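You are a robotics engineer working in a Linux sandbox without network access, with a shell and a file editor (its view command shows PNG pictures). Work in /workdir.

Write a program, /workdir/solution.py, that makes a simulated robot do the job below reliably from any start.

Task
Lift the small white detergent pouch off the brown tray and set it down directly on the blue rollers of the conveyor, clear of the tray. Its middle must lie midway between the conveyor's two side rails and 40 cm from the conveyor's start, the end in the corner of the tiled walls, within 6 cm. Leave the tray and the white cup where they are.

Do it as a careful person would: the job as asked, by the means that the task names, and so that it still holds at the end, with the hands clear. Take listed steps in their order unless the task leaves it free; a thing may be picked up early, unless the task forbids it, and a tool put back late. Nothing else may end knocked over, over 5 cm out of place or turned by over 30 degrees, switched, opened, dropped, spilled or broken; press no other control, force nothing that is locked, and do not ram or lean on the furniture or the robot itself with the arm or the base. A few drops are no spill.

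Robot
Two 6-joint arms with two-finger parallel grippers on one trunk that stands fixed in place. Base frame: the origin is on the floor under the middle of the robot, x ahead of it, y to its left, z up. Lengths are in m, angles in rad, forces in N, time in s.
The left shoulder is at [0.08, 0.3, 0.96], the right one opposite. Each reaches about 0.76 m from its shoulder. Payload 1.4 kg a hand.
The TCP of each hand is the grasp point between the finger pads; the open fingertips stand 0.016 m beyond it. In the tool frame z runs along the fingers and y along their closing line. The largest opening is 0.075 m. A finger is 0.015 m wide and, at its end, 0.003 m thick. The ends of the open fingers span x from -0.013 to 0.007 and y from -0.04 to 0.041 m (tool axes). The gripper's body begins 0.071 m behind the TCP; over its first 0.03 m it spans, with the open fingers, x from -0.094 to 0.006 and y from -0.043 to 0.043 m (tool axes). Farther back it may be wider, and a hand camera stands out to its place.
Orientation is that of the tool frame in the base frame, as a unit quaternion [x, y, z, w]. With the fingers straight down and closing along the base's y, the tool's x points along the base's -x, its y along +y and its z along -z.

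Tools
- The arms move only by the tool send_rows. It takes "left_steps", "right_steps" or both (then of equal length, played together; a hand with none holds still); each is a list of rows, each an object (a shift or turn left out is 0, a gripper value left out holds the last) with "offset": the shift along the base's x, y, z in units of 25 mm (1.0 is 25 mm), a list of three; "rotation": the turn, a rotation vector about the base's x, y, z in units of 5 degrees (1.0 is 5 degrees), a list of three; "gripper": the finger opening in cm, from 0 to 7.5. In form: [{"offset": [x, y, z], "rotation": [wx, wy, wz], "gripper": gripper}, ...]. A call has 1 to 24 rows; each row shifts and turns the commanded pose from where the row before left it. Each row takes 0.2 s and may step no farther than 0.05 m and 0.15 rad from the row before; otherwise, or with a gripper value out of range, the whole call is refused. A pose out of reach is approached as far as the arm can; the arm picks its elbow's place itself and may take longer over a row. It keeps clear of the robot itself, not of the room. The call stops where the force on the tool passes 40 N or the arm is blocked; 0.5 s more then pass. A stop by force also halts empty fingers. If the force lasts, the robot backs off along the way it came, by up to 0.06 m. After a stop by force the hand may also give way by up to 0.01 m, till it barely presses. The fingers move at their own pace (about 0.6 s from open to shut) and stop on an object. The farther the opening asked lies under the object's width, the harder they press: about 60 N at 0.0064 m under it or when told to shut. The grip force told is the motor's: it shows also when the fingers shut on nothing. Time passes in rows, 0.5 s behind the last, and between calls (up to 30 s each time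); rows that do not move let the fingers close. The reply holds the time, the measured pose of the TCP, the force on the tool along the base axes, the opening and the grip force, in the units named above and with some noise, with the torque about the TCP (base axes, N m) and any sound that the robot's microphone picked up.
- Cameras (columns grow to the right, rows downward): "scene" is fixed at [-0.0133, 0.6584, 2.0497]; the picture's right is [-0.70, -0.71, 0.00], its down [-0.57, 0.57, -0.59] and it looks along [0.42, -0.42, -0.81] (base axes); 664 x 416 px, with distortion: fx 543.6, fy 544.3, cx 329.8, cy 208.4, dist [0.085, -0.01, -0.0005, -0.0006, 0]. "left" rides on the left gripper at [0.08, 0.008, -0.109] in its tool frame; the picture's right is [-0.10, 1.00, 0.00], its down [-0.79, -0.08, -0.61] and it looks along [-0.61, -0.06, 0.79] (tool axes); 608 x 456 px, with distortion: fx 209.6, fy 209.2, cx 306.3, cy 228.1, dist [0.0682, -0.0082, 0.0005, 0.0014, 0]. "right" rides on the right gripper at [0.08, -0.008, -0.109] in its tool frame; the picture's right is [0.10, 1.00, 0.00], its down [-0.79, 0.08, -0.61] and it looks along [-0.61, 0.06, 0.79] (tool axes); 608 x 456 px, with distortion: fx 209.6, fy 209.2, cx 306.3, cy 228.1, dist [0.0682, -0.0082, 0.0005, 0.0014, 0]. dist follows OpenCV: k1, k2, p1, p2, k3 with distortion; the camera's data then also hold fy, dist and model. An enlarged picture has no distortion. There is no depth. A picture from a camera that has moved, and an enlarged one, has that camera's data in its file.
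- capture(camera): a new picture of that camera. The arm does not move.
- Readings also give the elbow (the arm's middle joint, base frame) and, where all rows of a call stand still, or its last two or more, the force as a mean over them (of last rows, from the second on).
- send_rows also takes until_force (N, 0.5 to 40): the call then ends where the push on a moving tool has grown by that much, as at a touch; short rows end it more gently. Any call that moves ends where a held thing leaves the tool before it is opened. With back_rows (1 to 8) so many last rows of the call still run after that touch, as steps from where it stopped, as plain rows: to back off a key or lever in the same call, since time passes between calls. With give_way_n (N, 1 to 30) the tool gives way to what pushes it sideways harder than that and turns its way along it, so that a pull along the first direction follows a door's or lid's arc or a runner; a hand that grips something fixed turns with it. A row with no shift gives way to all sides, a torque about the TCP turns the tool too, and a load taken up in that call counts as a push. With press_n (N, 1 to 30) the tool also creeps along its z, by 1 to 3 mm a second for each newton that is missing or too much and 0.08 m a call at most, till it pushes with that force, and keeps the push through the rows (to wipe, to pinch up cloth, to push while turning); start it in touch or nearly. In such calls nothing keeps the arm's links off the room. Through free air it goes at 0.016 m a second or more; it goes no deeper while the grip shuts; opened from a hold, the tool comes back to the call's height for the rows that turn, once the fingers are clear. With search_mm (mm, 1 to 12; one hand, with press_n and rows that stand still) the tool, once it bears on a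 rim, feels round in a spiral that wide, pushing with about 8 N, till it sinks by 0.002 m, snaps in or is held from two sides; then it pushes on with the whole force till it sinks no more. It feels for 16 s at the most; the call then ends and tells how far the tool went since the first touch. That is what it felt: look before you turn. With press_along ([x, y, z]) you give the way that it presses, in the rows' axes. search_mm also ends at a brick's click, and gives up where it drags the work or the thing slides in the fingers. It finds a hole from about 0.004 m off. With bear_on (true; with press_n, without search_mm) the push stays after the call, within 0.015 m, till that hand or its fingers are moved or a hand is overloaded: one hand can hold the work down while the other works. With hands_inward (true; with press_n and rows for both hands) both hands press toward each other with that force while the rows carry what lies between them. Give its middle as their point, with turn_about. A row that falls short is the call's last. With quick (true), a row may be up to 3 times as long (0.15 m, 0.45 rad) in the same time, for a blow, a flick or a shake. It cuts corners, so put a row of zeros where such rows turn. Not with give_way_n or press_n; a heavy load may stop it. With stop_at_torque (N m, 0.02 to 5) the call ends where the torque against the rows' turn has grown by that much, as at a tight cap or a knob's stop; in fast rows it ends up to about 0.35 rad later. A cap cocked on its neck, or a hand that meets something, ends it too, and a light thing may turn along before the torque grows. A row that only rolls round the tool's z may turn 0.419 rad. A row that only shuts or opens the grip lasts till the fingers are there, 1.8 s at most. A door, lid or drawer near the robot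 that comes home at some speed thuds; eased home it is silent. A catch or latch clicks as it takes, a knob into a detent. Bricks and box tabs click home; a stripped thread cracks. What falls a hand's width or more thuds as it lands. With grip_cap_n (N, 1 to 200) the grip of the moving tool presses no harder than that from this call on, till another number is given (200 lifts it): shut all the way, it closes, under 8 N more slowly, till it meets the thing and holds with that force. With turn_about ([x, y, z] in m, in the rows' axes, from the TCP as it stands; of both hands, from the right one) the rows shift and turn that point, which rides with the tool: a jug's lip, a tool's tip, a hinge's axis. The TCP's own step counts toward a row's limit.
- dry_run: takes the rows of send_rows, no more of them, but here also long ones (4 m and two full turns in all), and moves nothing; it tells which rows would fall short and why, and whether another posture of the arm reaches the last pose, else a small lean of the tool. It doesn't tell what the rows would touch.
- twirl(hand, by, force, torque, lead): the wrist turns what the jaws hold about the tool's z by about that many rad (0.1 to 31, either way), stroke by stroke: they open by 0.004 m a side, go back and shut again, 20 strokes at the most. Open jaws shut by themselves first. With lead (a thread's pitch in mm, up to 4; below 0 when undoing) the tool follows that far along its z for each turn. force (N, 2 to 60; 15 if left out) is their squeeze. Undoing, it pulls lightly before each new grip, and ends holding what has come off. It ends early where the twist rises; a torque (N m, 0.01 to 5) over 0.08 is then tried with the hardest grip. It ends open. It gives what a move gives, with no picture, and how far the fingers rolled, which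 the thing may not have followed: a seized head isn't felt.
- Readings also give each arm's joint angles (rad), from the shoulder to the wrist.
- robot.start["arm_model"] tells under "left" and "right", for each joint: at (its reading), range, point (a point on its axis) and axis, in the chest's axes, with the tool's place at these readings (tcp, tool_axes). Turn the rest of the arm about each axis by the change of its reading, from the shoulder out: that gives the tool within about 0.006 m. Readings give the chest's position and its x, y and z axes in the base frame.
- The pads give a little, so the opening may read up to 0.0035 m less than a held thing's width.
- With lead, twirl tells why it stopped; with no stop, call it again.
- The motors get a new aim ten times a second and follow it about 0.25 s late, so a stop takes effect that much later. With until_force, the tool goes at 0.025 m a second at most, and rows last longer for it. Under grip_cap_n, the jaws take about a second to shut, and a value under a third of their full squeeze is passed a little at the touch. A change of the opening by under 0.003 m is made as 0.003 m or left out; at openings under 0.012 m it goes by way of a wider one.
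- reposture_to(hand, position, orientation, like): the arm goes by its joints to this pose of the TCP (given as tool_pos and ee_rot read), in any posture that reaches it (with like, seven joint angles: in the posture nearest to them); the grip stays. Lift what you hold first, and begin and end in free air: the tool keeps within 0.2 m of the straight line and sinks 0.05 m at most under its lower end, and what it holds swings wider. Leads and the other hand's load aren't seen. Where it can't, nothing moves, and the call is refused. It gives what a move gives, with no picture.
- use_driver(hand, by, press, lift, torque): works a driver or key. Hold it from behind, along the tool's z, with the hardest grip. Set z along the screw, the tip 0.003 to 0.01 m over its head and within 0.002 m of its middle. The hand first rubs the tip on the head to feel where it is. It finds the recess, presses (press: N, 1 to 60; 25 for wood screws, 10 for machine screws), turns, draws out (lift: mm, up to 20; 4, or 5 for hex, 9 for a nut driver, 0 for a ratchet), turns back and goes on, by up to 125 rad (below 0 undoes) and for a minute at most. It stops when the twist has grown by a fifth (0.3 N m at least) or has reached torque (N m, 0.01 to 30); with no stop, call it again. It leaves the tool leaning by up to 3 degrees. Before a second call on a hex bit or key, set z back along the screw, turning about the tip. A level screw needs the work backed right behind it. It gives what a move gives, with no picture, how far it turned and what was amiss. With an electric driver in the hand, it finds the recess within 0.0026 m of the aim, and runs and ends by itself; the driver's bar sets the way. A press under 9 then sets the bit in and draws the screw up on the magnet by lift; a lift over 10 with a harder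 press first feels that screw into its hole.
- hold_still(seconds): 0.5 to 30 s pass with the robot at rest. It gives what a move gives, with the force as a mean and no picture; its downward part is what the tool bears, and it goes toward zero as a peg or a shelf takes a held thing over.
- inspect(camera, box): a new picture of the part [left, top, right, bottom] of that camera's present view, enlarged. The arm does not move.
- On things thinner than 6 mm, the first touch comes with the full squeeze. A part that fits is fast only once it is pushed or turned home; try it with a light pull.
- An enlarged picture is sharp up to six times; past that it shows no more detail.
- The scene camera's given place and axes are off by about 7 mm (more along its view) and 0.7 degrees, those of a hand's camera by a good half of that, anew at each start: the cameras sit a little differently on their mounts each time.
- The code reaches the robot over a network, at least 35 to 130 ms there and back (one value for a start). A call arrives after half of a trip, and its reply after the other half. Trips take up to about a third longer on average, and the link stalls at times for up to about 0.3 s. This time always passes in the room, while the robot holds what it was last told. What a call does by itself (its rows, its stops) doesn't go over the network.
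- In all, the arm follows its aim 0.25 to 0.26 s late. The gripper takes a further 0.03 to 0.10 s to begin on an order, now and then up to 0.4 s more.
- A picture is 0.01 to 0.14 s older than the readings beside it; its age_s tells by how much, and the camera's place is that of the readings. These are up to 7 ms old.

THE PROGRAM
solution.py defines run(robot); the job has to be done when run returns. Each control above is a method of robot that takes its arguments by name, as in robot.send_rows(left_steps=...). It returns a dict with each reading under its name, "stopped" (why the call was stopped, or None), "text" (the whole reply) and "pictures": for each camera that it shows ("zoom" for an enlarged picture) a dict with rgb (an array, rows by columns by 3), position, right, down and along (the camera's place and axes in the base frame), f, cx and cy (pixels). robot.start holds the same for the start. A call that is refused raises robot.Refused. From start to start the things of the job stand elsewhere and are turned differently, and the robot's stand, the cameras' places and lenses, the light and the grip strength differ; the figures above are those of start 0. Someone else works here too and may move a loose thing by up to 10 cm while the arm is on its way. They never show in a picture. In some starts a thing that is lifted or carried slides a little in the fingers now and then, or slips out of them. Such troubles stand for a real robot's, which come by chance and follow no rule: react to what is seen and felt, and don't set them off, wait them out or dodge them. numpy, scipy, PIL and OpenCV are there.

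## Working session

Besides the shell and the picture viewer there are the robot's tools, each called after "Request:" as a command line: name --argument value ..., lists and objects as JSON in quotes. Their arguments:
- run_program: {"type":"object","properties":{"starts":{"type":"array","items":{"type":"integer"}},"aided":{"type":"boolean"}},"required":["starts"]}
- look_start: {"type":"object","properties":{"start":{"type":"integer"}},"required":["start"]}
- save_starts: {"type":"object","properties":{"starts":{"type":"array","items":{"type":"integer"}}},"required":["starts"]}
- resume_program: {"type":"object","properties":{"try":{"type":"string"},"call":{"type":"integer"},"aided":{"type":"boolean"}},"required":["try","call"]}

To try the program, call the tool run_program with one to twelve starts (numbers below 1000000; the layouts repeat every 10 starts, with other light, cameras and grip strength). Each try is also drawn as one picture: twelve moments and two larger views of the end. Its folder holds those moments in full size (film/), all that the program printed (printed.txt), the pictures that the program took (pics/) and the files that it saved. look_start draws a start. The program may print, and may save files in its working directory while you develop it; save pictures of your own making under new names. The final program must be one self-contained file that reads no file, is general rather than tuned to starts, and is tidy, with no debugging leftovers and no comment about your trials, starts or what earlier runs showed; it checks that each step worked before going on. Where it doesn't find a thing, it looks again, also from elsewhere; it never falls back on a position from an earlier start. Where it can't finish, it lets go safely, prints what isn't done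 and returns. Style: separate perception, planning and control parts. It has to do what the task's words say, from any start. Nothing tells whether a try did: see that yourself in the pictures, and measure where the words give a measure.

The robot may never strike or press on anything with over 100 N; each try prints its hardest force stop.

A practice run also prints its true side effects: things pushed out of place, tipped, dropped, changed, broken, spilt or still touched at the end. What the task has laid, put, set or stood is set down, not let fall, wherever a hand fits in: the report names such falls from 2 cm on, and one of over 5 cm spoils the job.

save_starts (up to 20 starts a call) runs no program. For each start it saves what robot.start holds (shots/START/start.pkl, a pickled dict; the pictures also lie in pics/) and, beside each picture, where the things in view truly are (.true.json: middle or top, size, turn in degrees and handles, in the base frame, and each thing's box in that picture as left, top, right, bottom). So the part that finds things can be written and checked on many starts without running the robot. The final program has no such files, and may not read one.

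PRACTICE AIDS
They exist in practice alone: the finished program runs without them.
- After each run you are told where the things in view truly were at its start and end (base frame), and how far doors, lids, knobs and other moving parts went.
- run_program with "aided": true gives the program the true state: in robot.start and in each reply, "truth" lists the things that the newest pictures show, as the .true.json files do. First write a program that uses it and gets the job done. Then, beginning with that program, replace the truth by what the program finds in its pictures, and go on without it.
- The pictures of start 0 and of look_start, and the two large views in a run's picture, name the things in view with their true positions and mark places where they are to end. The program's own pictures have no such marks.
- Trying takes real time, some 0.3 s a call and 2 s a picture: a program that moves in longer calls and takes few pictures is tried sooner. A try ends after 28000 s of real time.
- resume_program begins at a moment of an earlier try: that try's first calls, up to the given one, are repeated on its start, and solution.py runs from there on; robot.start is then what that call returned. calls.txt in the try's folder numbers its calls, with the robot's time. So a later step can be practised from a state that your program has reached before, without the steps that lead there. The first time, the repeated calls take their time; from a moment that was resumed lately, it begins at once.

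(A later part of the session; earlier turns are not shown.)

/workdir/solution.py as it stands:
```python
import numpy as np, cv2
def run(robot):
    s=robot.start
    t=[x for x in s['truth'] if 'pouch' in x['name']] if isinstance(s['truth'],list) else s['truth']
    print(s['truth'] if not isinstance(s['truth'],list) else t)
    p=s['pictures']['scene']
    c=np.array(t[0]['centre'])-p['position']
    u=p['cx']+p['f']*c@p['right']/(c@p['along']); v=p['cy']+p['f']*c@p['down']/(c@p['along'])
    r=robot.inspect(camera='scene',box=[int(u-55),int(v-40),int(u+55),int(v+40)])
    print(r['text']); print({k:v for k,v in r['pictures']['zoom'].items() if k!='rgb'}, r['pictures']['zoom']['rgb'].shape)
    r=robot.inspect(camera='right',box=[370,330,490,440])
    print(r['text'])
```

Request:
run_program --starts '[2,7,12]' --aided true

```text
start 2: the program ran to its end; ended at 0 s after 2 calls; force stops 0; side effects: none; picture: runs/002_start2/film.png
truly, at the start (base frame, m): small detergent pouch middle [0.58, -0.151, 0.899], turned -180.0 degrees; start of the tray conveyor top [0.585, 0.22, 0.87], turned -90.0 degrees; conveyor start button middle [0.354, -0.29, 0.735], slid to -0.0 (shut 0.0, open 0.004); conveyor stop button middle [0.354, -0.37, 0.735], slid to -0.0 (shut 0.0, open 0.004); conveyor roller 12 middle [0.585, -0.278, 0.849], turned to 0.0 degrees (shut 0.0, open 360.0); conveyor roller 3 middle [0.585, 0.334, 0.849], turned to 0.0 degrees (shut 0.0, open 360.0); conveyor roller 13 middle [0.585, -0.346, 0.849], turned to 0.0 degrees (shut 0.0, open 360.0); conveyor roller 4 middle [0.585, 0.266, 0.849], turned to 0.0 degrees (shut 0.0, open 360.0); canteen tray middle [0.58, -0.21, 0.88], turned -90.0 degrees; conveyor roller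 11 middle [0.585, -0.21, 0.849], turned to 0.0 degrees (shut 0.0, open 360.0); conveyor roller 2 middle [0.585, 0.402, 0.849], turned to 0.0 degrees (shut 0.0, open 360.0); conveyor roller 5 middle [0.585, 0.198, 0.849], turned to 0.0 degrees (shut 0.0, open 360.0); conveyor roller 14 middle [0.585, -0.414, 0.849], turned to 0.0 degrees (shut 0.0, open 360.0); conveyor roller 10 middle [0.585, -0.142, 0.849], turned to 0.0 degrees (shut 0.0, open 360.0); conveyor roller 1 middle [0.585, 0.47, 0.849], turned to 0.0 degrees (shut 0.0, open 360.0); conveyor roller 6 middle [0.585, 0.13, 0.849], turned to 0.0 degrees (shut 0.0, open 360.0)
truly, at the end (base frame, m): small detergent pouch middle [0.58, -0.151, 0.899], turned -180.0 degrees; start of the tray conveyor top [0.585, 0.22, 0.87], turned -90.0 degrees; conveyor start button middle [0.354, -0.29, 0.735], slid to -0.0 (shut 0.0, open 0.004); conveyor stop button middle [0.354, -0.37, 0.735], slid to -0.0 (shut 0.0, open 0.004); conveyor roller 12 middle [0.585, -0.278, 0.849], turned to 0.0 degrees (shut 0.0, open 360.0); conveyor roller 3 middle [0.585, 0.334, 0.849], turned to 0.0 degrees (shut 0.0, open 360.0); conveyor roller 13 middle [0.585, -0.346, 0.849], turned to 0.0 degrees (shut 0.0, open 360.0); conveyor roller 4 middle [0.585, 0.266, 0.849], turned to 0.0 degrees (shut 0.0, open 360.0); canteen tray middle [0.58, -0.21, 0.88], turned -90.0 degrees; conveyor roller 11 middle [0.585, -0.21, 0.849], turned to 0.0 degrees (shut 0.0, open 360.0); conveyor roller 2 middle [0.585, 0.402, 0.849], turned to 0.0 degrees (shut 0.0, open 360.0); conveyor roller 5 middle [0.585, 0.198, 0.849], turned to 0.0 degrees (shut 0.0, open 360.0); conveyor roller 14 middle [0.585, -0.414, 0.849], turned to 0.0 degrees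 (shut 0.0, open 360.0); conveyor roller 10 middle [0.585, -0.142, 0.849], turned to 0.0 degrees (shut 0.0, open 360.0); conveyor roller 1 middle [0.585, 0.47, 0.849], turned to 0.0 degrees (shut 0.0, open 360.0); conveyor roller 6 middle [0.585, 0.13, 0.849], turned to 0.0 degrees (shut 0.0, open 360.0)
truly, parts that move: conveyor start button slides from 0 (shut) to 4 (open) mm: -0 at the start, -0 to -0 on the way, -0 at the end; conveyor stop button slides from 0 (shut) to 4 (open) mm: -0 at the start, -0 to -0 on the way, -0 at the end; conveyor roller 12 turns from 0 (shut) to 360 (open) degrees: 0 at the start, 0 to 0 on the way, 0 at the end; conveyor roller 3 turns from 0 (shut) to 360 (open) degrees: 0 at the start, 0 to 0 on the way, 0 at the end; conveyor roller 13 turns from 0 (shut) to 360 (open) degrees: 0 at the start, 0 to 0 on the way, 0 at the end; conveyor roller 4 turns from 0 (shut) to 360 (open) degrees: 0 at the start, 0 to 0 on the way, 0 at the end; conveyor roller 11 turns from 0 (shut) to 360 (open) degrees: 0 at the start, 0 to 0 on the way, 0 at the end; conveyor roller 2 turns from 0 (shut) to 360 (open) degrees: 0 at the start, 0 to 0 on the way, 0 at the end
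[{'name': 'small detergent pouch', 'centre': [0.58, -0.151, 0.899], 'size': [0.133, 0.095, 0.052], 'yaw': -180.0, 'tilt': 0, 'foot_top_z': [0.873, 0.925]}]
5.22 times; it has an f, cx and cy of its own
{'position': array([ 0.2149, -0.3951,  1.7679]), 'right': array([ 0.8273, -0.5618,  0.    ]), 'down': array([-0.4593, -0.6763, -0.576 ]), 'along': array([ 0.3236,  0.4765, -0.8175]), 'f': 2836.4, 'cx': -156.6, 'cy': -287.9, 'age_s': 0.041} (415, 664, 3)
4.39 times; it has an f, cx and cy of its own

start 7: the program ran to its end; ended at 0 s after 2 calls; force stops 0; side effects: none; picture: runs/002_start7/film.png
truly, at the start (base frame, m): small detergent pouch middle [0.53, -0.151, 0.899], turned -180.0 degrees; start of the tray conveyor top [0.535, 0.22, 0.87], turned -90.0 degrees; conveyor start button middle [0.304, -0.29, 0.735], slid to -0.0 (shut 0.0, open 0.004); conveyor stop button middle [0.304, -0.37, 0.735], slid to -0.0 (shut 0.0, open 0.004); canteen tray middle [0.53, -0.21, 0.88], turned -90.0 degrees; conveyor roller 3 middle [0.535, 0.334, 0.849], turned to 0.0 degrees (shut 0.0, open 360.0); conveyor roller 4 middle [0.535, 0.266, 0.849], turned to 0.0 degrees (shut 0.0, open 360.0); conveyor roller 12 middle [0.535, -0.278, 0.849], turned to 0.0 degrees (shut 0.0, open 360.0); conveyor roller 11 middle [0.535, -0.21, 0.849], turned to 0.0 degrees (shut 0.0, open 360.0); conveyor roller 2 middle [0.535, 0.402, 0.849], turned to 0.0 degrees (shut 0.0, open 360.0); conveyor roller 5 middle [0.535, 0.198, 0.849], turned to 0.0 degrees (shut 0.0, open 360.0); conveyor roller 13 middle [0.535, -0.346, 0.849], turned to 0.0 degrees (shut 0.0, open 360.0); conveyor roller 10 middle [0.535, -0.142, 0.849], turned to 0.0 degrees (shut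 0.0, open 360.0); conveyor roller 1 middle [0.535, 0.47, 0.849], turned to 0.0 degrees (shut 0.0, open 360.0); conveyor roller 6 middle [0.535, 0.13, 0.849], turned to 0.0 degrees (shut 0.0, open 360.0); conveyor roller 14 middle [0.535, -0.414, 0.849], turned to 0.0 degrees (shut 0.0, open 360.0)
truly, at the end (base frame, m): small detergent pouch middle [0.53, -0.151, 0.899], turned -180.0 degrees; start of the tray conveyor top [0.535, 0.22, 0.87], turned -90.0 degrees; conveyor start button middle [0.304, -0.29, 0.735], slid to -0.0 (shut 0.0, open 0.004); conveyor stop button middle [0.304, -0.37, 0.735], slid to -0.0 (shut 0.0, open 0.004); canteen tray middle [0.53, -0.21, 0.88], turned -90.0 degrees; conveyor roller 3 middle [0.535, 0.334, 0.849], turned to 0.0 degrees (shut 0.0, open 360.0); conveyor roller 4 middle [0.535, 0.266, 0.849], turned to 0.0 degrees (shut 0.0, open 360.0); conveyor roller 12 middle [0.535, -0.278, 0.849], turned to 0.0 degrees (shut 0.0, open 360.0); conveyor roller 11 middle [0.535, -0.21, 0.849], turned to 0.0 degrees (shut 0.0, open 360.0); conveyor roller 2 middle [0.535, 0.402, 0.849], turned to 0.0 degrees (shut 0.0, open 360.0); conveyor roller 5 middle [0.535, 0.198, 0.849], turned to 0.0 degrees (shut 0.0, open 360.0); conveyor roller 13 middle [0.535, -0.346, 0.849], turned to 0.0 degrees (shut 0.0, open 360.0); conveyor roller 10 middle [0.535, -0.142, 0.849], turned to 0.0 degrees (shut 0.0, open 360.0); conveyor roller 1 middle [0.535, 0.47, 0.849], turned to 0.0 degrees (shut 0.0, open 360.0); conveyor roller 6 middle [0.535, 0.13, 0.849], turned to 0.0 degrees (shut 0.0, open 360.0); conveyor roller 14 middle [0.535, -0.414, 0.849], turned to 0.0 degrees (shut 0.0, open 360.0)
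truly, parts that move: conveyor start button slides from 0 (shut) to 4 (open) mm: -0 at the start, -0 to -0 on the way, -0 at the end; conveyor stop button slides from 0 (shut) to 4 (open) mm: -0 at the start, -0 to -0 on the way, -0 at the end; conveyor roller 3 turns from 0 (shut) to 360 (open) degrees: 0 at the start, 0 to 0 on the way, 0 at the end; conveyor roller 4 turns from 0 (shut) to 360 (open) degrees: 0 at the start, 0 to 0 on the way, 0 at the end; conveyor roller 12 turns from 0 (shut) to 360 (open) degrees: 0 at the start, 0 to 0 on the way, 0 at the end; conveyor roller 11 turns from 0 (shut) to 360 (open) degrees: 0 at the start, 0 to 0 on the way, 0 at the end; conveyor roller 2 turns from 0 (shut) to 360 (open) degrees: 0 at the start, 0 to 0 on the way, 0 at the end; conveyor roller 5 turns from 0 (shut) to 360 (open) degrees: 0 at the start, 0 to 0 on the way, 0 at the end
[{'name': 'small detergent pouch', 'centre': [0.53, -0.151, 0.899], 'size': [0.133, 0.095, 0.052], 'yaw': -180.0, 'tilt': 0, 'foot_top_z': [0.873, 0.925]}]
5.21 times; it has an f, cx and cy of its own
{'position': array([ 0.2571, -0.6028,  1.5346]), 'right': array([ 0.9603, -0.2789,  0.    ]), 'down': array([-0.1919, -0.6609, -0.7255]), 'along': array([ 0.2023,  0.6967, -0.6882]), 'f': 2571.1, 'cx': -94.3, 'cy': -137.8, 'age_s': 0.019} (415, 664, 3)
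4.39 times; it has an f, cx and cy of its own

start 12: the program ran to its end; ended at 0 s after 2 calls; force stops 0; side effects: none; picture: runs/002_start12/film.png
truly, at the start (base frame, m): small detergent pouch middle [0.58, -0.151, 0.899], turned -180.0 degrees; start of the tray conveyor top [0.585, 0.22, 0.87], turned -90.0 degrees; conveyor start button middle [0.354, -0.29, 0.735], slid to -0.0 (shut 0.0, open 0.004); conveyor stop button middle [0.354, -0.37, 0.735], slid to -0.0 (shut 0.0, open 0.004); conveyor roller 12 middle [0.585, -0.278, 0.849], turned to 0.0 degrees (shut 0.0, open 360.0); conveyor roller 4 middle [0.585, 0.266, 0.849], turned to 0.0 degrees (shut 0.0, open 360.0); conveyor roller 13 middle [0.585, -0.346, 0.849], turned to 0.0 degrees (shut 0.0, open 360.0); conveyor roller 3 middle [0.585, 0.334, 0.849], turned to 0.0 degrees (shut 0.0, open 360.0); canteen tray middle [0.58, -0.21, 0.88], turned -90.0 degrees; conveyor roller 11 middle [0.585, -0.21, 0.849], turned to 0.0 degrees (shut 0.0, open 360.0); conveyor roller 5 middle [0.585, 0.198, 0.849], turned to 0.0 degrees (shut 0.0, open 360.0); conveyor roller 2 middle [0.585, 0.402, 0.849], turned to 0.0 degrees (shut 0.0, open 360.0); conveyor roller 10 middle [0.585, -0.142, 0.849], turned to 0.0 degrees (shut 0.0, open 360.0); conveyor roller 6 middle [0.585, 0.13, 0.849], turned to 0.0 degrees (shut 0.0, open 360.0); conveyor roller 1 middle [0.585, 0.47, 0.849], turned to 0.0 degrees (shut 0.0, open 360.0); conveyor roller 15 middle [0.585, -0.482, 0.849], turned to 0.0 degrees (shut 0.0, open 360.0)
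truly, at the end (base frame, m): small detergent pouch middle [0.58, -0.151, 0.899], turned -180.0 degrees; start of the tray conveyor top [0.585, 0.22, 0.87], turned -90.0 degrees; conveyor start button middle [0.354, -0.29, 0.735], slid to -0.0 (shut 0.0, open 0.004); conveyor stop button middle [0.354, -0.37, 0.735], slid to -0.0 (shut 0.0, open 0.004); conveyor roller 12 middle [0.585, -0.278, 0.849], turned to 0.0 degrees (shut 0.0, open 360.0); conveyor roller 4 middle [0.585, 0.266, 0.849], turned to 0.0 degrees (shut 0.0, open 360.0); conveyor roller 13 middle [0.585, -0.346, 0.849], turned to 0.0 degrees (shut 0.0, open 360.0); conveyor roller 3 middle [0.585, 0.334, 0.849], turned to 0.0 degrees (shut 0.0, open 360.0); canteen tray middle [0.58, -0.21, 0.88], turned -90.0 degrees; conveyor roller 11 middle [0.585, -0.21, 0.849], turned to 0.0 degrees (shut 0.0, open 360.0); conveyor roller 5 middle [0.585, 0.198, 0.849], turned to 0.0 degrees (shut 0.0, open 360.0); conveyor roller 2 middle [0.585, 0.402, 0.849], turned to 0.0 degrees (shut 0.0, open 360.0); conveyor roller 10 middle [0.585, -0.142, 0.849], turned to 0.0 degrees (shut 0.0, open 360.0); conveyor roller 6 middle [0.585, 0.13, 0.849], turned to 0.0 degrees (shut 0.0, open 360.0); conveyor roller 1 middle [0.585, 0.47, 0.849], turned to 0.0 degrees (shut 0.0, open 360.0); conveyor roller 15 middle [0.585, -0.482, 0.849], turned to 0.0 degrees (shut 0.0, open 360.0)
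truly, parts that move: conveyor start button slides from 0 (shut) to 4 (open) mm: -0 at the start, -0 to -0 on the way, -0 at the end; conveyor stop button slides from 0 (shut) to 4 (open) mm: -0 at the start, -0 to -0 on the way, -0 at the end; conveyor roller 12 turns from 0 (shut) to 360 (open) degrees: 0 at the start, 0 to 0 on the way, 0 at the end; conveyor roller 4 turns from 0 (shut) to 360 (open) degrees: 0 at the start, 0 to 0 on the way, 0 at the end; conveyor roller 13 turns from 0 (shut) to 360 (open) degrees: 0 at the start, 0 to 0 on the way, 0 at the end; conveyor roller 3 turns from 0 (shut) to 360 (open) degrees: 0 at the start, 0 to 0 on the way, 0 at the end; conveyor roller 11 turns from 0 (shut) to 360 (open) degrees: 0 at the start, 0 to 0 on the way, 0 at the end; conveyor roller 5 turns from 0 (shut) to 360 (open) degrees: 0 at the start, 0 to 0 on the way, 0 at the end
[{'name': 'small detergent pouch', 'centre': [0.58, -0.151, 0.899], 'size': [0.133, 0.095, 0.052], 'yaw': -180.0, 'tilt': 0, 'foot_top_z': [0.873, 0.925]}]
5.20 times; it has an f, cx and cy of its own
{'position': array([0.0237, 0.6443, 1.5867]), 'right': array([-0.7045, -0.7097,  0.    ]), 'down': array([-0.4494,  0.4461, -0.774 ]), 'along': array([ 0.5493, -0.5453, -0.6332]), 'f': 2495.5, 'cx': -31.6, 'cy': 365.1, 'age_s': 0.025} (415, 664, 3)
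4.39 times; it has an f, cx and cy of its own
```

```bash
cd /workdir; ls runs/002_start2 runs/002_start2/pics; python3 -c "
import cv2,glob,numpy as np
r=[]
for s in (2,7,12):
    f=sorted(glob.glob(f'runs/002_start{s}/pics/*zoom*.png'))
    print(f)
    r.append(np.hstack([cv2.resize(cv2.imread(x),(664,415) if i==0 else (498,415)) for i,x in enumerate(f)]))
cv2.imwrite('dev/a.png',np.vstack(r))
"
```

```text
runs/002_start2:
calls.txt
film
film.png
pics
printed.txt
solution.py

runs/002_start2/pics:
000_left.json
000_left.png
000_right.json
000_right.png
000_scene.json
000_scene.png
001_zoom.json
001_zoom.png
002_zoom.json
002_zoom.png
['runs/002_start2/pics/001_zoom.png', 'runs/002_start2/pics/002_zoom.png']
['runs/002_start7/pics/001_zoom.png', 'runs/002_start7/pics/002_zoom.png']
['runs/002_start12/pics/001_zoom.png', 'runs/002_start12/pics/002_zoom.png']
```

View /workdir/dev/a.png

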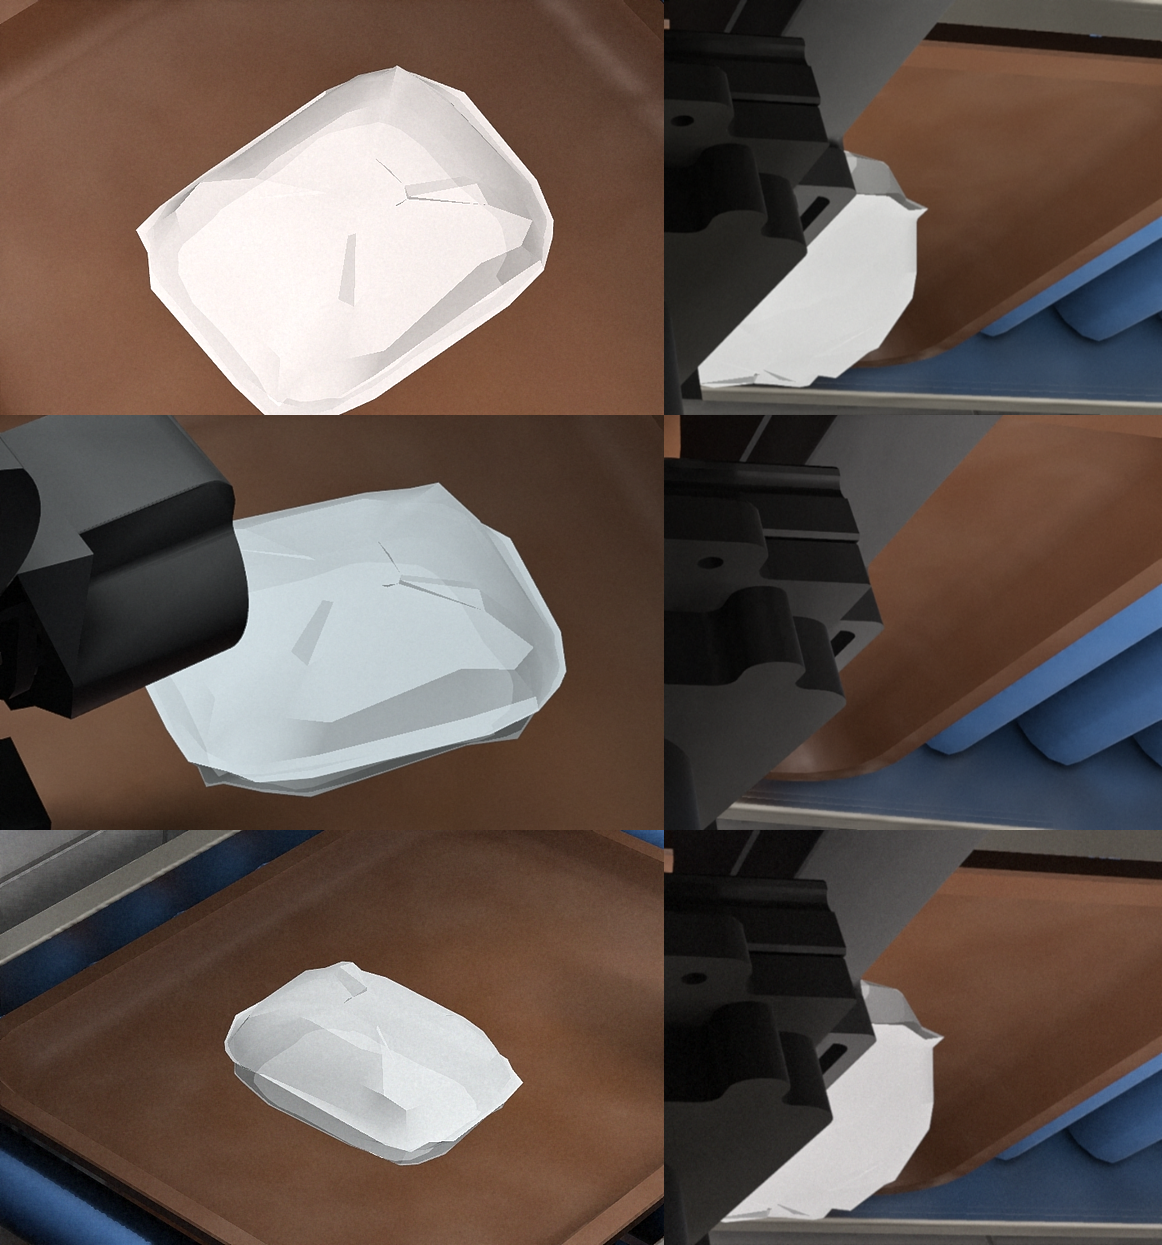

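```bash
cd /workdir; cat > dev/kin.py <<'EOF'
import numpy as np, pickle
from scipy.spatial.transform import Rotation as Rot
from scipy.optimize import least_squares
S=pickle.load(open('/workdir/shots/0/start.pkl','rb'))
class Arm:
    def __init__(s,side,st=S):
        m=st['arm_model'][side]; s.m=m
        s.at=np.array(m['at']); s.rng=np.array(m['range']); s.pt=np.array(m['point'])+st['chest position']; s.ax=np.array(m['axis'])
        s.tcp=np.array(m['tcp'])+st['chest position']; s.R=Rot.from_matrix(np.array(m['tool_axes']).T).as_matrix()
        s.idx=[0,1,3,4,5,6]
    def fk(s,q,pts=False):
        R=np.eye(3); t=np.zeros(3); P=[]
        for i in s.idx:
            P.append(R@s.pt[i]+t)
            r=Rot.from_rotvec(s.ax[i]/np.linalg.norm(s.ax[i])*(q[i]-s.at[i])).as_matrix()
            t=R@(s.pt[i]-r@s.pt[i])+t; R=R@r
        return (R@s.tcp+t,R@s.R,np.array(P)) if pts else (R@s.tcp+t,R@s.R)
    def ik(s,p,R,q0=None):
        q0=s.at.copy() if q0 is None else np.array(q0,float)
        def f(x):
            q=q0.copy(); q[s.idx]=x; a,b=s.fk(q)
            return np.r_[a-p,0.2*Rot.from_matrix(b@R.T).as_rotvec()]
        lo,hi=s.rng[s.idx].T
        r=least_squares(f,np.clip(q0[s.idx],lo+1e-3,hi-1e-3),bounds=(lo,hi))
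        q=q0.copy(); q[s.idx]=r.x
        return q,np.linalg.norm(r.fun)
DOWN=np.diag([-1.,1,-1])
def ori(yaw=0,pitch=0,roll=0):
    # roll about own z, pitch (fingers swing forward), then yaw about vertical; degrees
    return Rot.from_euler('z',yaw,degrees=True).as_matrix()@Rot.from_euler('y',-pitch,degrees=True).as_matrix()@DOWN@Rot.from_euler('z',roll,degrees=True).as_matrix()
if __name__=='__main__':
    A=Arm('right')
    for p in [(.53,-.2,.9),(.63,-.15,.9),(.53,.17,.9),(.63,.12,.9),(.63,.12,1.0),(.68,.12,.9)]:
        for pitch in (0,15,30,45,60,90):
            yaw=np.degrees(np.arctan2(p[1]+.3,p[0]-.06))
            q,e=A.ik(np.array(p),ori(yaw,pitch)); P=A.fk(q,True)[2]
            print(p,pitch,np.round(q,2),round(e,3),np.round(P[2],2),np.round(P[3],2))
EOF
python3 dev/kin.py
```

```text
(0.53, -0.2, 0.9) 0 [0.21 1.13 0.   0.42 1.54 1.57 0.  ] 0.015 [ 0.31 -0.25  1.07] [ 0.55 -0.2   1.14]
(0.53, -0.2, 0.9) 15 [0.21 0.8  0.   1.02 1.06 1.57 0.  ] 0.0 [ 0.26 -0.26  1.14] [ 0.51 -0.2   1.14]
(0.53, -0.2, 0.9) 30 [0.21 0.53 0.   1.51 0.58 1.57 0.  ] 0.0 [ 0.21 -0.27  1.19] [ 0.45 -0.22  1.13]
(0.53, -0.2, 0.9) 45 [0.21 0.36 0.   1.89 0.11 1.57 0.  ] 0.0 [ 0.17 -0.28  1.21] [ 0.39 -0.23  1.1 ]
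(0.53, -0.2, 0.9) 60 [ 0.21  0.29  0.    2.18 -0.38  1.57  0.  ] 0.0 [ 0.15 -0.28  1.21] [ 0.35 -0.24  1.06]
(0.53, -0.2, 0.9) 90 [ 0.21  0.56  0.    2.5  -1.49  1.57  0.  ] 0.0 [ 0.22 -0.27  1.18] [ 0.29 -0.25  0.94]
(0.63, -0.15, 0.9) 0 [0.26 1.24 0.   0.24 1.35 1.57 0.  ] 0.081 [ 0.32 -0.23  1.04] [ 0.55 -0.17  1.13]
(0.63, -0.15, 0.9) 15 [0.26 1.24 0.   0.24 1.25 1.57 0.  ] 0.041 [ 0.32 -0.23  1.05] [ 0.55 -0.17  1.13]
(0.63, -0.15, 0.9) 30 [0.26 1.23 0.   0.24 1.14 1.57 0.  ] 0.0 [ 0.32 -0.23  1.05] [ 0.55 -0.17  1.13]
(0.63, -0.15, 0.9) 45 [0.26 0.77 0.   1.24 0.35 1.57 0.  ] 0.0 [ 0.26 -0.25  1.15] [ 0.5  -0.19  1.1 ]
(0.63, -0.15, 0.9) 60 [ 0.26  0.64  0.    1.64 -0.18  1.57  0.  ] 0.0 [ 0.23 -0.25  1.17] [ 0.45 -0.2   1.06]
(0.63, -0.15, 0.9) 90 [ 0.26  0.77  0.    2.   -1.19  1.57  0.  ] 0.0 [ 0.26 -0.25  1.15] [ 0.4  -0.21  0.94]
(0.53, 0.17, 0.9) 0 [0.79 1.28 0.   0.24 1.14 1.57 0.  ] 0.126 [ 0.25 -0.11  1.04] [0.42 0.06 1.11]
(0.53, 0.17, 0.9) 15 [0.79 1.28 0.   0.24 1.03 1.57 0.  ] 0.086 [ 0.25 -0.11  1.04] [0.42 0.06 1.11]
(0.53, 0.17, 0.9) 30 [0.79 1.29 0.   0.24 0.91 1.57 0.  ] 0.046 [ 0.25 -0.11  1.03] [0.42 0.06 1.1 ]
(0.53, 0.17, 0.9) 45 [0.79 1.3  0.   0.24 0.79 1.57 0.  ] 0.006 [ 0.25 -0.11  1.03] [0.43 0.07 1.1 ]
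(0.53, 0.17, 0.9) 60 [0.79 0.94 0.   1.1  0.05 1.57 0.  ] 0.0 [ 0.22 -0.14  1.12] [0.4  0.04 1.06]
(0.53, 0.17, 0.9) 90 [ 0.79  0.96  0.    1.58 -0.97  1.57  0.  ] 0.0 [ 0.23 -0.13  1.11] [0.36 0.   0.94]
(0.63, 0.12, 0.9) 0 [0.64 1.3  0.   0.24 1.01 1.57 0.  ] 0.153 [ 0.28 -0.14  1.03] [0.48 0.01 1.1 ]
(0.63, 0.12, 0.9) 15 [0.64 1.31 0.   0.24 0.9  1.57 0.  ] 0.113 [ 0.28 -0.14  1.03] [0.48 0.01 1.09]
(0.63, 0.12, 0.9) 30 [0.64 1.32 0.   0.24 0.78 1.57 0.  ] 0.073 [ 0.28 -0.14  1.03] [0.48 0.01 1.09]
(0.63, 0.12, 0.9) 45 [0.64 1.34 0.   0.24 0.65 1.57 0.  ] 0.034 [ 0.28 -0.14  1.02] [0.48 0.01 1.08]
(0.63, 0.12, 0.9) 60 [0.64 1.25 0.   0.51 0.34 1.57 0.  ] 0.0 [ 0.28 -0.14  1.04] [0.48 0.01 1.06]
(0.63, 0.12, 0.9) 90 [ 0.64  1.1   0.    1.28 -0.81  1.57  0.  ] 0.0 [ 0.27 -0.15  1.08] [ 0.44 -0.02  0.94]
(0.63, 0.12, 1.0) 0 [0.64 1.15 0.   0.24 1.08 1.57 0.  ] 0.174 [ 0.27 -0.15  1.07] [ 0.46 -0.01  1.17]
(0.63, 0.12, 1.0) 15 [0.64 1.16 0.   0.24 0.97 1.57 0.  ] 0.134 [ 0.27 -0.14  1.07] [ 0.46 -0.01  1.17]
(0.63, 0.12, 1.0) 30 [0.64 1.17 0.   0.24 0.85 1.57 0.  ] 0.094 [ 0.27 -0.14  1.06] [ 0.46 -0.01  1.16]
(0.63, 0.12, 1.0) 45 [0.64 1.18 0.   0.24 0.73 1.57 0.  ] 0.055 [ 0.27 -0.14  1.06] [ 0.46 -0.    1.16]
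(0.63, 0.12, 1.0) 60 [0.64 1.21 0.   0.24 0.59 1.57 0.  ] 0.016 [ 0.27 -0.14  1.05] [ 0.46 -0.    1.14]
(0.63, 0.12, 1.0) 90 [ 0.64  0.91  0.    1.22 -0.56  1.57  0.  ] 0.0 [ 0.24 -0.16  1.12] [ 0.44 -0.02  1.04]
(0.68, 0.12, 0.9) 0 [0.6  1.32 0.   0.24 0.9  1.57 0.  ] 0.178 [ 0.29 -0.15  1.02] [ 0.49 -0.01  1.09]
(0.68, 0.12, 0.9) 15 [0.6  1.34 0.   0.24 0.78 1.57 0.  ] 0.138 [ 0.29 -0.14  1.02] [ 0.49 -0.01  1.08]
(0.68, 0.12, 0.9) 30 [0.6  1.35 0.   0.24 0.66 1.57 0.  ] 0.1 [ 0.29 -0.14  1.02] [ 0.49 -0.01  1.07]
(0.68, 0.12, 0.9) 45 [0.6  1.38 0.   0.24 0.52 1.57 0.  ] 0.062 [ 0.29 -0.14  1.01] [ 0.5  -0.    1.06]
(0.68, 0.12, 0.9) 60 [0.6  1.42 0.   0.24 0.35 1.57 0.  ] 0.026 [ 0.29 -0.14  1.  ] [ 0.5  -0.    1.04]
(0.68, 0.12, 0.9) 90 [ 0.6   1.28  0.    0.89 -0.61  1.57  0.  ] 0.0 [ 0.29 -0.15  1.03] [ 0.48 -0.01  0.94]
```

```bash
cd /workdir; cat > dev/lib.py <<'EOF'
import numpy as np, cv2, json, pickle
from scipy.spatial.transform import Rotation as Rot
DOWN=np.diag([-1.,1,-1])
def ori(yaw=0,pitch=0,roll=0):
    return Rot.from_euler('z',yaw,degrees=True).as_matrix()@Rot.from_euler('y',-pitch,degrees=True).as_matrix()@DOWN@Rot.from_euler('z',roll,degrees=True).as_matrix()
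class Ctl:
    def __init__(s,robot):
        s.r=robot; s.last=robot.start
        s.cmd={h:s.pose(h) for h in ('left','right')}
    def pose(s,h):
        return np.array(s.last[h+'_tool_pos']),Rot.from_quat(s.last[h+'_ee_rot']).as_matrix()
    def rows(s,h,p,R,n,grip=None):
        p0,R0=s.cmd[h]
        d=(np.array(p)-p0)/n; w=Rot.from_matrix(R@R0.T).as_rotvec()/n
        row={'offset':list(map(float,d/0.025)),'rotation':list(map(float,np.degrees(w)/5))}
        if grip is not None: row['gripper']=grip
        return [dict(row) for _ in range(n)]
    def need(s,h,p,R,step,turn):
        p0,R0=s.cmd[h]
        return int(max(1,np.ceil(np.linalg.norm(np.array(p)-p0)/step),np.ceil(Rot.from_matrix(R@R0.T).magnitude()/turn)))
    def go(s,step=0.03,turn=0.12,grip=None,tag='',opts={},**T):
        n=max(s.need(h,*T[h],step,turn) for h in T)
        rows={h:s.rows(h,*T[h],n,grip) for h in T}
        for k in range(0,n,24):
            s.last=s.r.send_rows(**{h+'_steps':rows[h][k:k+24] for h in T},**opts)
            if s.last['stopped']: break
        for h in T:
            s.cmd[h]=(np.array(T[h][0],float),T[h][1])
            p,R=s.pose(h)
            print(tag,h,'t',s.last['time'],'err mm',np.round((p-T[h][0])*1000,1),'deg',np.round(np.degrees(Rot.from_matrix(R@T[h][1].T).as_rotvec()),1),'F',s.last[h+'_contact_force'],'w',s.last[h+'_grip_width'],s.last[h+'_finger_force'],s.last['stopped'])
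            if s.last['stopped']: s.cmd[h]=(p,R)
        return s.last
def thing(rep,name):
    for t in rep.get('truth',[]):
        if name in t['name']: return t
def proj(p,X):
    c=np.array(X)-p['position']; x=c@p['right']/(c@p['along']); y=c@p['down']/(c@p['along'])
    if 'dist' in p:
        k1,k2,p1,p2,k3=p['dist']; r2=x*x+y*y; g=1+k1*r2+k2*r2*r2+k3*r2**3
        x,y=x*g+2*p1*x*y+p2*(r2+2*x*x),y*g+p1*(r2+2*y*y)+2*p2*x*y
    return np.stack([p['cx']+p['f']*x,p['cy']+p.get('fy',p['f'])*y],-1)
EOF
cat dev/lib.py > solution.py; cat >> solution.py <<'EOF'
def run(robot):
    c=Ctl(robot)
    P=np.array(thing(robot.start,'pouch')['centre'])
    p,R=c.pose('right')
    r=c.go(right=(p+[0,0,0.12],R)); print(r['text'], r['pictures'].keys())
    p,R=c.pose('left')
    r=c.go(left=(p+[0,0,0.12],R))
    def view(h,campos,R):
        tcp=np.array(campos)-R@[0.08,-0.008 if h=='right' else 0.008,-0.109]
        r=c.go(**{h:(tcp,R)})
        r=robot.capture(camera=h); print(r['text'])
        pic=r['pictures'][h]
        u,v=proj(pic,P); d=np.linalg.norm(P-pic['position']); w=210*0.11/d*1.3
        try: robot.inspect(camera=h,box=[int(max(0,u-w)),int(max(0,v-w*.75)),int(min(607,u+w)),int(min(455,v+w*.75))])
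        except robot.Refused as e: print(e)
    view('right',P+[-0.25,-0.10,0.12],ori(10,45))
    view('right',P+[-0.25,-0.10,0.03],ori(20,75))
    view('right',P+[-0.25,-0.03,0.03],ori(15,75))
    view('right',P+[-0.22,-0.15,0.10],ori(20,75))
    view('right',P+[-0.1,-0.2,0.10],ori(50,75))
    view('right',P+[-0.08,-0.2,0.035],ori(50,75))
    view('right',P+[-0.1,-0.2,0.10],ori(50,75))
    view('right',P+[-0.25,-0.15,0.12],ori(10,45))
    view('left',P+[-0.2,0.3,0.12],ori(-40,45))
    view('left',P+[-0.15,0.25,0.04],ori(-50,75))
EOF
```

```text
(no output)
```

Request:
run_program --starts '[1]' --aided true

```text
start 1: the program ran to its end; ended at 21 s after 32 calls; force stops 0; side effects: none; picture: runs/003_start1/film.png
truly, at the start (base frame, m): small detergent pouch middle [0.53, -0.151, 0.899], turned -180.0 degrees; start of the tray conveyor top [0.535, 0.22, 0.87], turned -90.0 degrees; conveyor start button middle [0.304, -0.29, 0.735], slid to -0.0 (shut 0.0, open 0.004); conveyor stop button middle [0.304, -0.37, 0.735], slid to -0.0 (shut 0.0, open 0.004); conveyor roller 12 middle [0.535, -0.278, 0.849], turned to 0.0 degrees (shut 0.0, open 360.0); conveyor roller 3 middle [0.535, 0.334, 0.849], turned to 0.0 degrees (shut 0.0, open 360.0); conveyor roller 4 middle [0.535, 0.266, 0.849], turned to 0.0 degrees (shut 0.0, open 360.0); conveyor roller 13 middle [0.535, -0.346, 0.849], turned to 0.0 degrees (shut 0.0, open 360.0); canteen tray middle [0.53, -0.21, 0.88], turned -90.0 degrees; conveyor roller 11 middle [0.535, -0.21, 0.849], turned to 0.0 degrees (shut 0.0, open 360.0); conveyor roller 2 middle [0.535, 0.402, 0.849], turned to 0.0 degrees (shut 0.0, open 360.0); conveyor roller 5 middle [0.535, 0.198, 0.849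], turned to 0.0 degrees (shut 0.0, open 360.0); conveyor roller 14 middle [0.535, -0.414, 0.849], turned to 0.0 degrees (shut 0.0, open 360.0); conveyor roller 10 middle [0.535, -0.142, 0.849], turned to 0.0 degrees (shut 0.0, open 360.0); conveyor roller 1 middle [0.535, 0.47, 0.849], turned to 0.0 degrees (shut 0.0, open 360.0); conveyor roller 6 middle [0.535, 0.13, 0.849], turned to 0.0 degrees (shut 0.0, open 360.0)
truly, at the end (base frame, m): small detergent pouch middle [0.53, -0.151, 0.899], turned -180.0 degrees; start of the tray conveyor top [0.535, 0.22, 0.87], turned -90.0 degrees; conveyor roller 8 middle [0.535, -0.006, 0.849], turned to 0.0 degrees (shut 0.0, open 360.0); conveyor roller 7 middle [0.535, 0.062, 0.849], turned to 0.0 degrees (shut 0.0, open 360.0); conveyor roller 9 middle [0.535, -0.074, 0.849], turned to 0.0 degrees (shut 0.0, open 360.0); canteen tray middle [0.53, -0.21, 0.88], turned -90.0 degrees; conveyor roller 12 middle [0.535, -0.278, 0.849], turned to 0.0 degrees (shut 0.0, open 360.0); conveyor roller 11 middle [0.535, -0.21, 0.849], turned to 0.0 degrees (shut 0.0, open 360.0); conveyor roller 6 middle [0.535, 0.13, 0.849], turned to 0.0 degrees (shut 0.0, open 360.0); conveyor roller 13 middle [0.535, -0.346, 0.849], turned to 0.0 degrees (shut 0.0, open 360.0); conveyor roller 10 middle [0.535, -0.142, 0.849], turned to 0.0 degrees (shut 0.0, open 360.0); conveyor roller 14 middle [0.535, -0.414, 0.849], turned to 0.0 degrees (shut 0.0, open 360.0); conveyor roller 5 middle [0.535, 0.198, 0.849], turned to 0.0 degrees (shut 0.0, open 360.0); conveyor start button middle [0.304, -0.29, 0.735], slid to -0.0 (shut 0.0, open 0.004); conveyor roller 15 middle [0.535, -0.482, 0.849], turned to 0.0 degrees (shut 0.0, open 360.0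); coffee cup middle [0.471, -0.55, 0.905], turned -180.0 degrees
truly, parts that move: conveyor start button slides from 0 (shut) to 4 (open) mm: -0 at the start, -0 to -0 on the way, -0 at the end; conveyor stop button slides from 0 (shut) to 4 (open) mm: -0 at the start, -0 to -0 on the way, -0 at the end; conveyor roller 12 turns from 0 (shut) to 360 (open) degrees: 0 at the start, 0 to 0 on the way, 0 at the end; conveyor roller 3 turns from 0 (shut) to 360 (open) degrees: 0 at the start, 0 to 0 on the way, 0 at the end; conveyor roller 4 turns from 0 (shut) to 360 (open) degrees: 0 at the start, 0 to 0 on the way, 0 at the end; conveyor roller 13 turns from 0 (shut) to 360 (open) degrees: 0 at the start, 0 to 0 on the way, 0 at the end; conveyor roller 11 turns from 0 (shut) to 360 (open) degrees: 0 at the start, 0 to 0 on the way, 0 at the end; conveyor roller 2 turns from 0 (shut) to 360 (open) degrees: 0 at the start, 0 to 0 on the way, 0 at the end
 right t 1.4 err mm [-1.  -0.9 -1.6] deg [-0.   0.6 -0.1] F [-0.9, 0.6, -2.4] w 0.0749 0.2 None
time: 1.4
left_tool_pos: [0.3047, 0.3006, 0.8848]
left_ee_rot: [0.001, 1.0, -0.003, -0.002]
left_contact_force: [0.0, 0.1, -0.4]
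left_moment: [-0.01, -0.03, 0.03]
left_grip_width: 0.0749
left_finger_force: 0.0
left_joint angles: [-0.005, 0.138, 0.0, 2.065, 0.941, 1.564, -0.007]
left_elbow: [0.116, 0.3, 1.2212]
right_tool_pos: [0.3051, -0.3001, 1.003]
right_ee_rot: [-0.005, 1.0, 0.001, -0.004]
right_contact_force: [-0.9, 0.6, -2.4]
right_moment: [0.01, -0.04, -0.07]
right_grip_width: 0.0749
right_finger_force: 0.2
right_joint angles: [0.0, 0.073, 0.0, 1.66, 1.415, 1.569, -0.01]
right_elbow: [0.0991, -0.3001, 1.2229]
right joints allow a turn about the tool's z of: [2.094, -2.094]
chest position: [-0.0002, -0.0002, 0.96]
chest axes: [[1.0, 0.0, 0.0], [0.0, 1.0, 0.0], [0.0, 0.0, 1.0]] dict_keys([])
 left t 2.9 err mm [-1.5 -0.5 -5.2] deg [ 0.   0.7 -0. ] F [-2.1, 0.4, -2.1] w 0.0749 0.0 None
 right t 4.9 err mm [ 0.3 -0.2  0.4] deg [-0.   0.4  0.2] F [3.7, 0.3, 1.6] w 0.0749 0.0 None
taken
 right t 6.7 err mm [ 1.9 -0.4 -0.5] deg [-0.1  0.6 -0.5] F [2.0, 2.1, 0.6] w 0.0749 0.0 None
taken
 right t 7.8 err mm [-2.4 -2.  -4.4] deg [-0.8  0.9  0.8] F [-2.9, -2.6, -0.5] w 0.0749 0.1 None
taken
 right t 9.5 err mm [-1.   0.3 -1.6] deg [ 0.2  0.  -0.6] F [-4.7, 1.2, -3.3] w 0.0749 0.0 None
taken
 right t 11.2 err mm [-1.9  2.6 -0.3] deg [-0.1 -0.5 -0.3] F [-6.6, 1.7, -2.5] w 0.0749 0.0 None
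taken
 right t 12.5 err mm [0.8 0.9 5.4] deg [-0.2 -0.5  0.1] F [-1.1, -1.8, 3.2] w 0.0749 0.0 None
taken
 right t 13.8 err mm [ 0.4  1.7 -6.9] deg [-0.1  0.6 -0.2] F [-1.0, 2.1, -2.9] w 0.0749 0.1 None
taken
 right t 16.1 err mm [ 2.4  0.4 -0.1] deg [-0.  -0.2  0.6] F [4.4, -1.3, 1.5] w 0.0749 0.0 None
taken
 left t 18.7 err mm [0.2 2.3 3.9] deg [-0.1 -0.   0.8] F [-1.3, 1.9, 3.2] w 0.0749 0.1 None
taken
 left t 20.4 err mm [2.7 0.7 4.9] deg [ 0.1 -0.4  0.4] F [-0.2, 1.1, 2.3] w 0.0749 0.1 None
taken
```

```bash
cd /workdir; cat > dev/mont.py <<'EOF'
import sys,cv2,glob,numpy as np
# usage: mont.py out cols width files...
out,cols,w=sys.argv[1],int(sys.argv[2]),int(sys.argv[3]); fs=sys.argv[4:]
h=int(w*0.75); T=[]
for f in fs:
    im=cv2.imread(f)
    k=min(w/im.shape[1],h/im.shape[0]); im=cv2.resize(im,None,fx=k,fy=k,interpolation=cv2.INTER_AREA)
    if 'ROT' in out and 'scene' not in f: im=im[::-1,::-1]
    t=np.zeros((h,w,3),np.uint8); t[:im.shape[0],:im.shape[1]]=im[:h,:w]
    cv2.putText(t,'/'.join(f.split('/')[-3::2])[-28:],(3,12),0,0.4,(0,255,255),1); T.append(t)
while len(T)%cols: T.append(np.zeros_like(T[0]))
cv2.imwrite(out,np.vstack([np.hstack(T[i:i+cols]) for i in range(0,len(T),cols)]))
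EOF
ls runs/003_start1/pics/*.png | wc -l; python3 dev/mont.py dev/ROTa.png 3 480 runs/003_start1/pics/*zoom.png
```

```text
23
```

View /workdir/dev/ROTa.png

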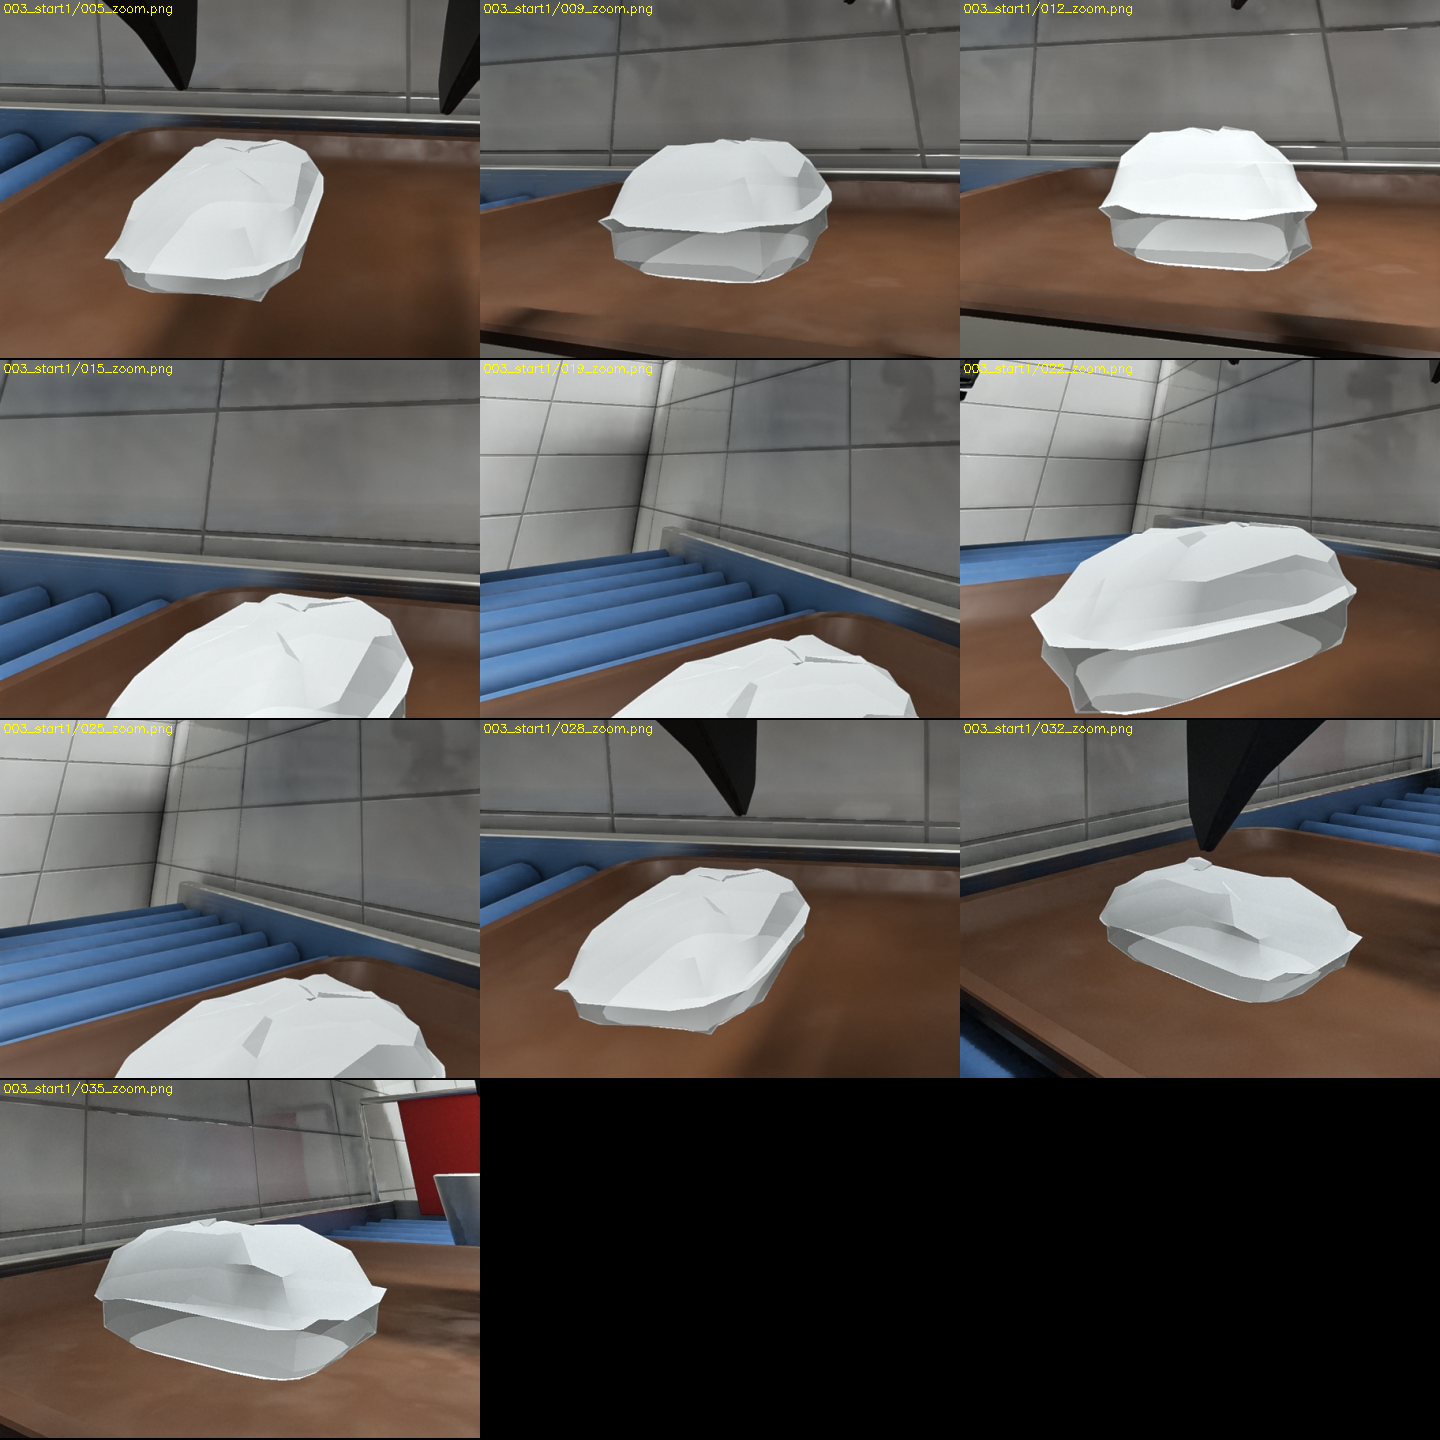

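```bash
cd /workdir; cat >> dev/lib.py <<'EOF'
def zoom(robot,h,P,half=0.14):
    r=robot.capture(camera=h); pic=r['pictures'][h]
    u,v=proj(pic,P); d=np.linalg.norm(P-pic['position']); w=pic['f']*half/d
    H,W=pic['rgb'].shape[:2]
    try: r=robot.inspect(camera=h,box=[int(max(0,u-w)),int(max(0,v-w*.75)),int(min(W-1,u+w)),int(min(H-1,v+w*.75))])
    except robot.Refused as e: print(e)
    t=thing(r,'pouch'); print('   pouch',t and {k:t[k] for k in t if k not in('name','box')})
    return r
EOF
cat dev/lib.py > solution.py; cat >> solution.py <<'EOF'
def run(robot):
    c=Ctl(robot)
    P=np.array(thing(robot.start,'pouch')['centre'])
    c.go(**{h:(c.pose(h)[0]+[0,0,0.12],c.pose(h)[1]) for h in('left','right')})
    def view(h,campos,R):
        tcp=np.array(campos)-R@[0.08,-0.008 if h=='right' else 0.008,-0.109]
        r=c.go(**{h:(tcp,R)})
    view('left',P+[-0.2,0.3,0.12],ori(-40,45))
    view('left',P+[-0.12,0.27,0.04],ori(-55,70))
    R=ori(10,25)
    c.go(right=(P+[0,0,0.10],R),grip=0)
    c.go(right=(P+[0,0,0.055],R))
    zoom(robot,'left',P)
    for k in range(10):
        c.go(right=(P+[0,0,0.05-0.005*k],R))
        if k%3==0: zoom(robot,'left',P)
    c.go(right=(P+[0,0,0.10],R),grip=7.5)
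    zoom(robot,'left',P)
    # top grasp with the jaws across the dome
    c.go(right=(P+[0,0,0.055],R))
    for k in range(7):
        c.go(right=(P+[0,0,0.04-0.007*k],R))
    zoom(robot,'left',P)
    c.go(right=c.cmd['right'],grip=0)
    c.go(right=c.cmd['right'],grip=0)
    zoom(robot,'left',P)
    c.go(right=(P+[0,0,0.05],R),step=0.01)
    zoom(robot,'left',P)
EOF
```

```text
(no output)
```

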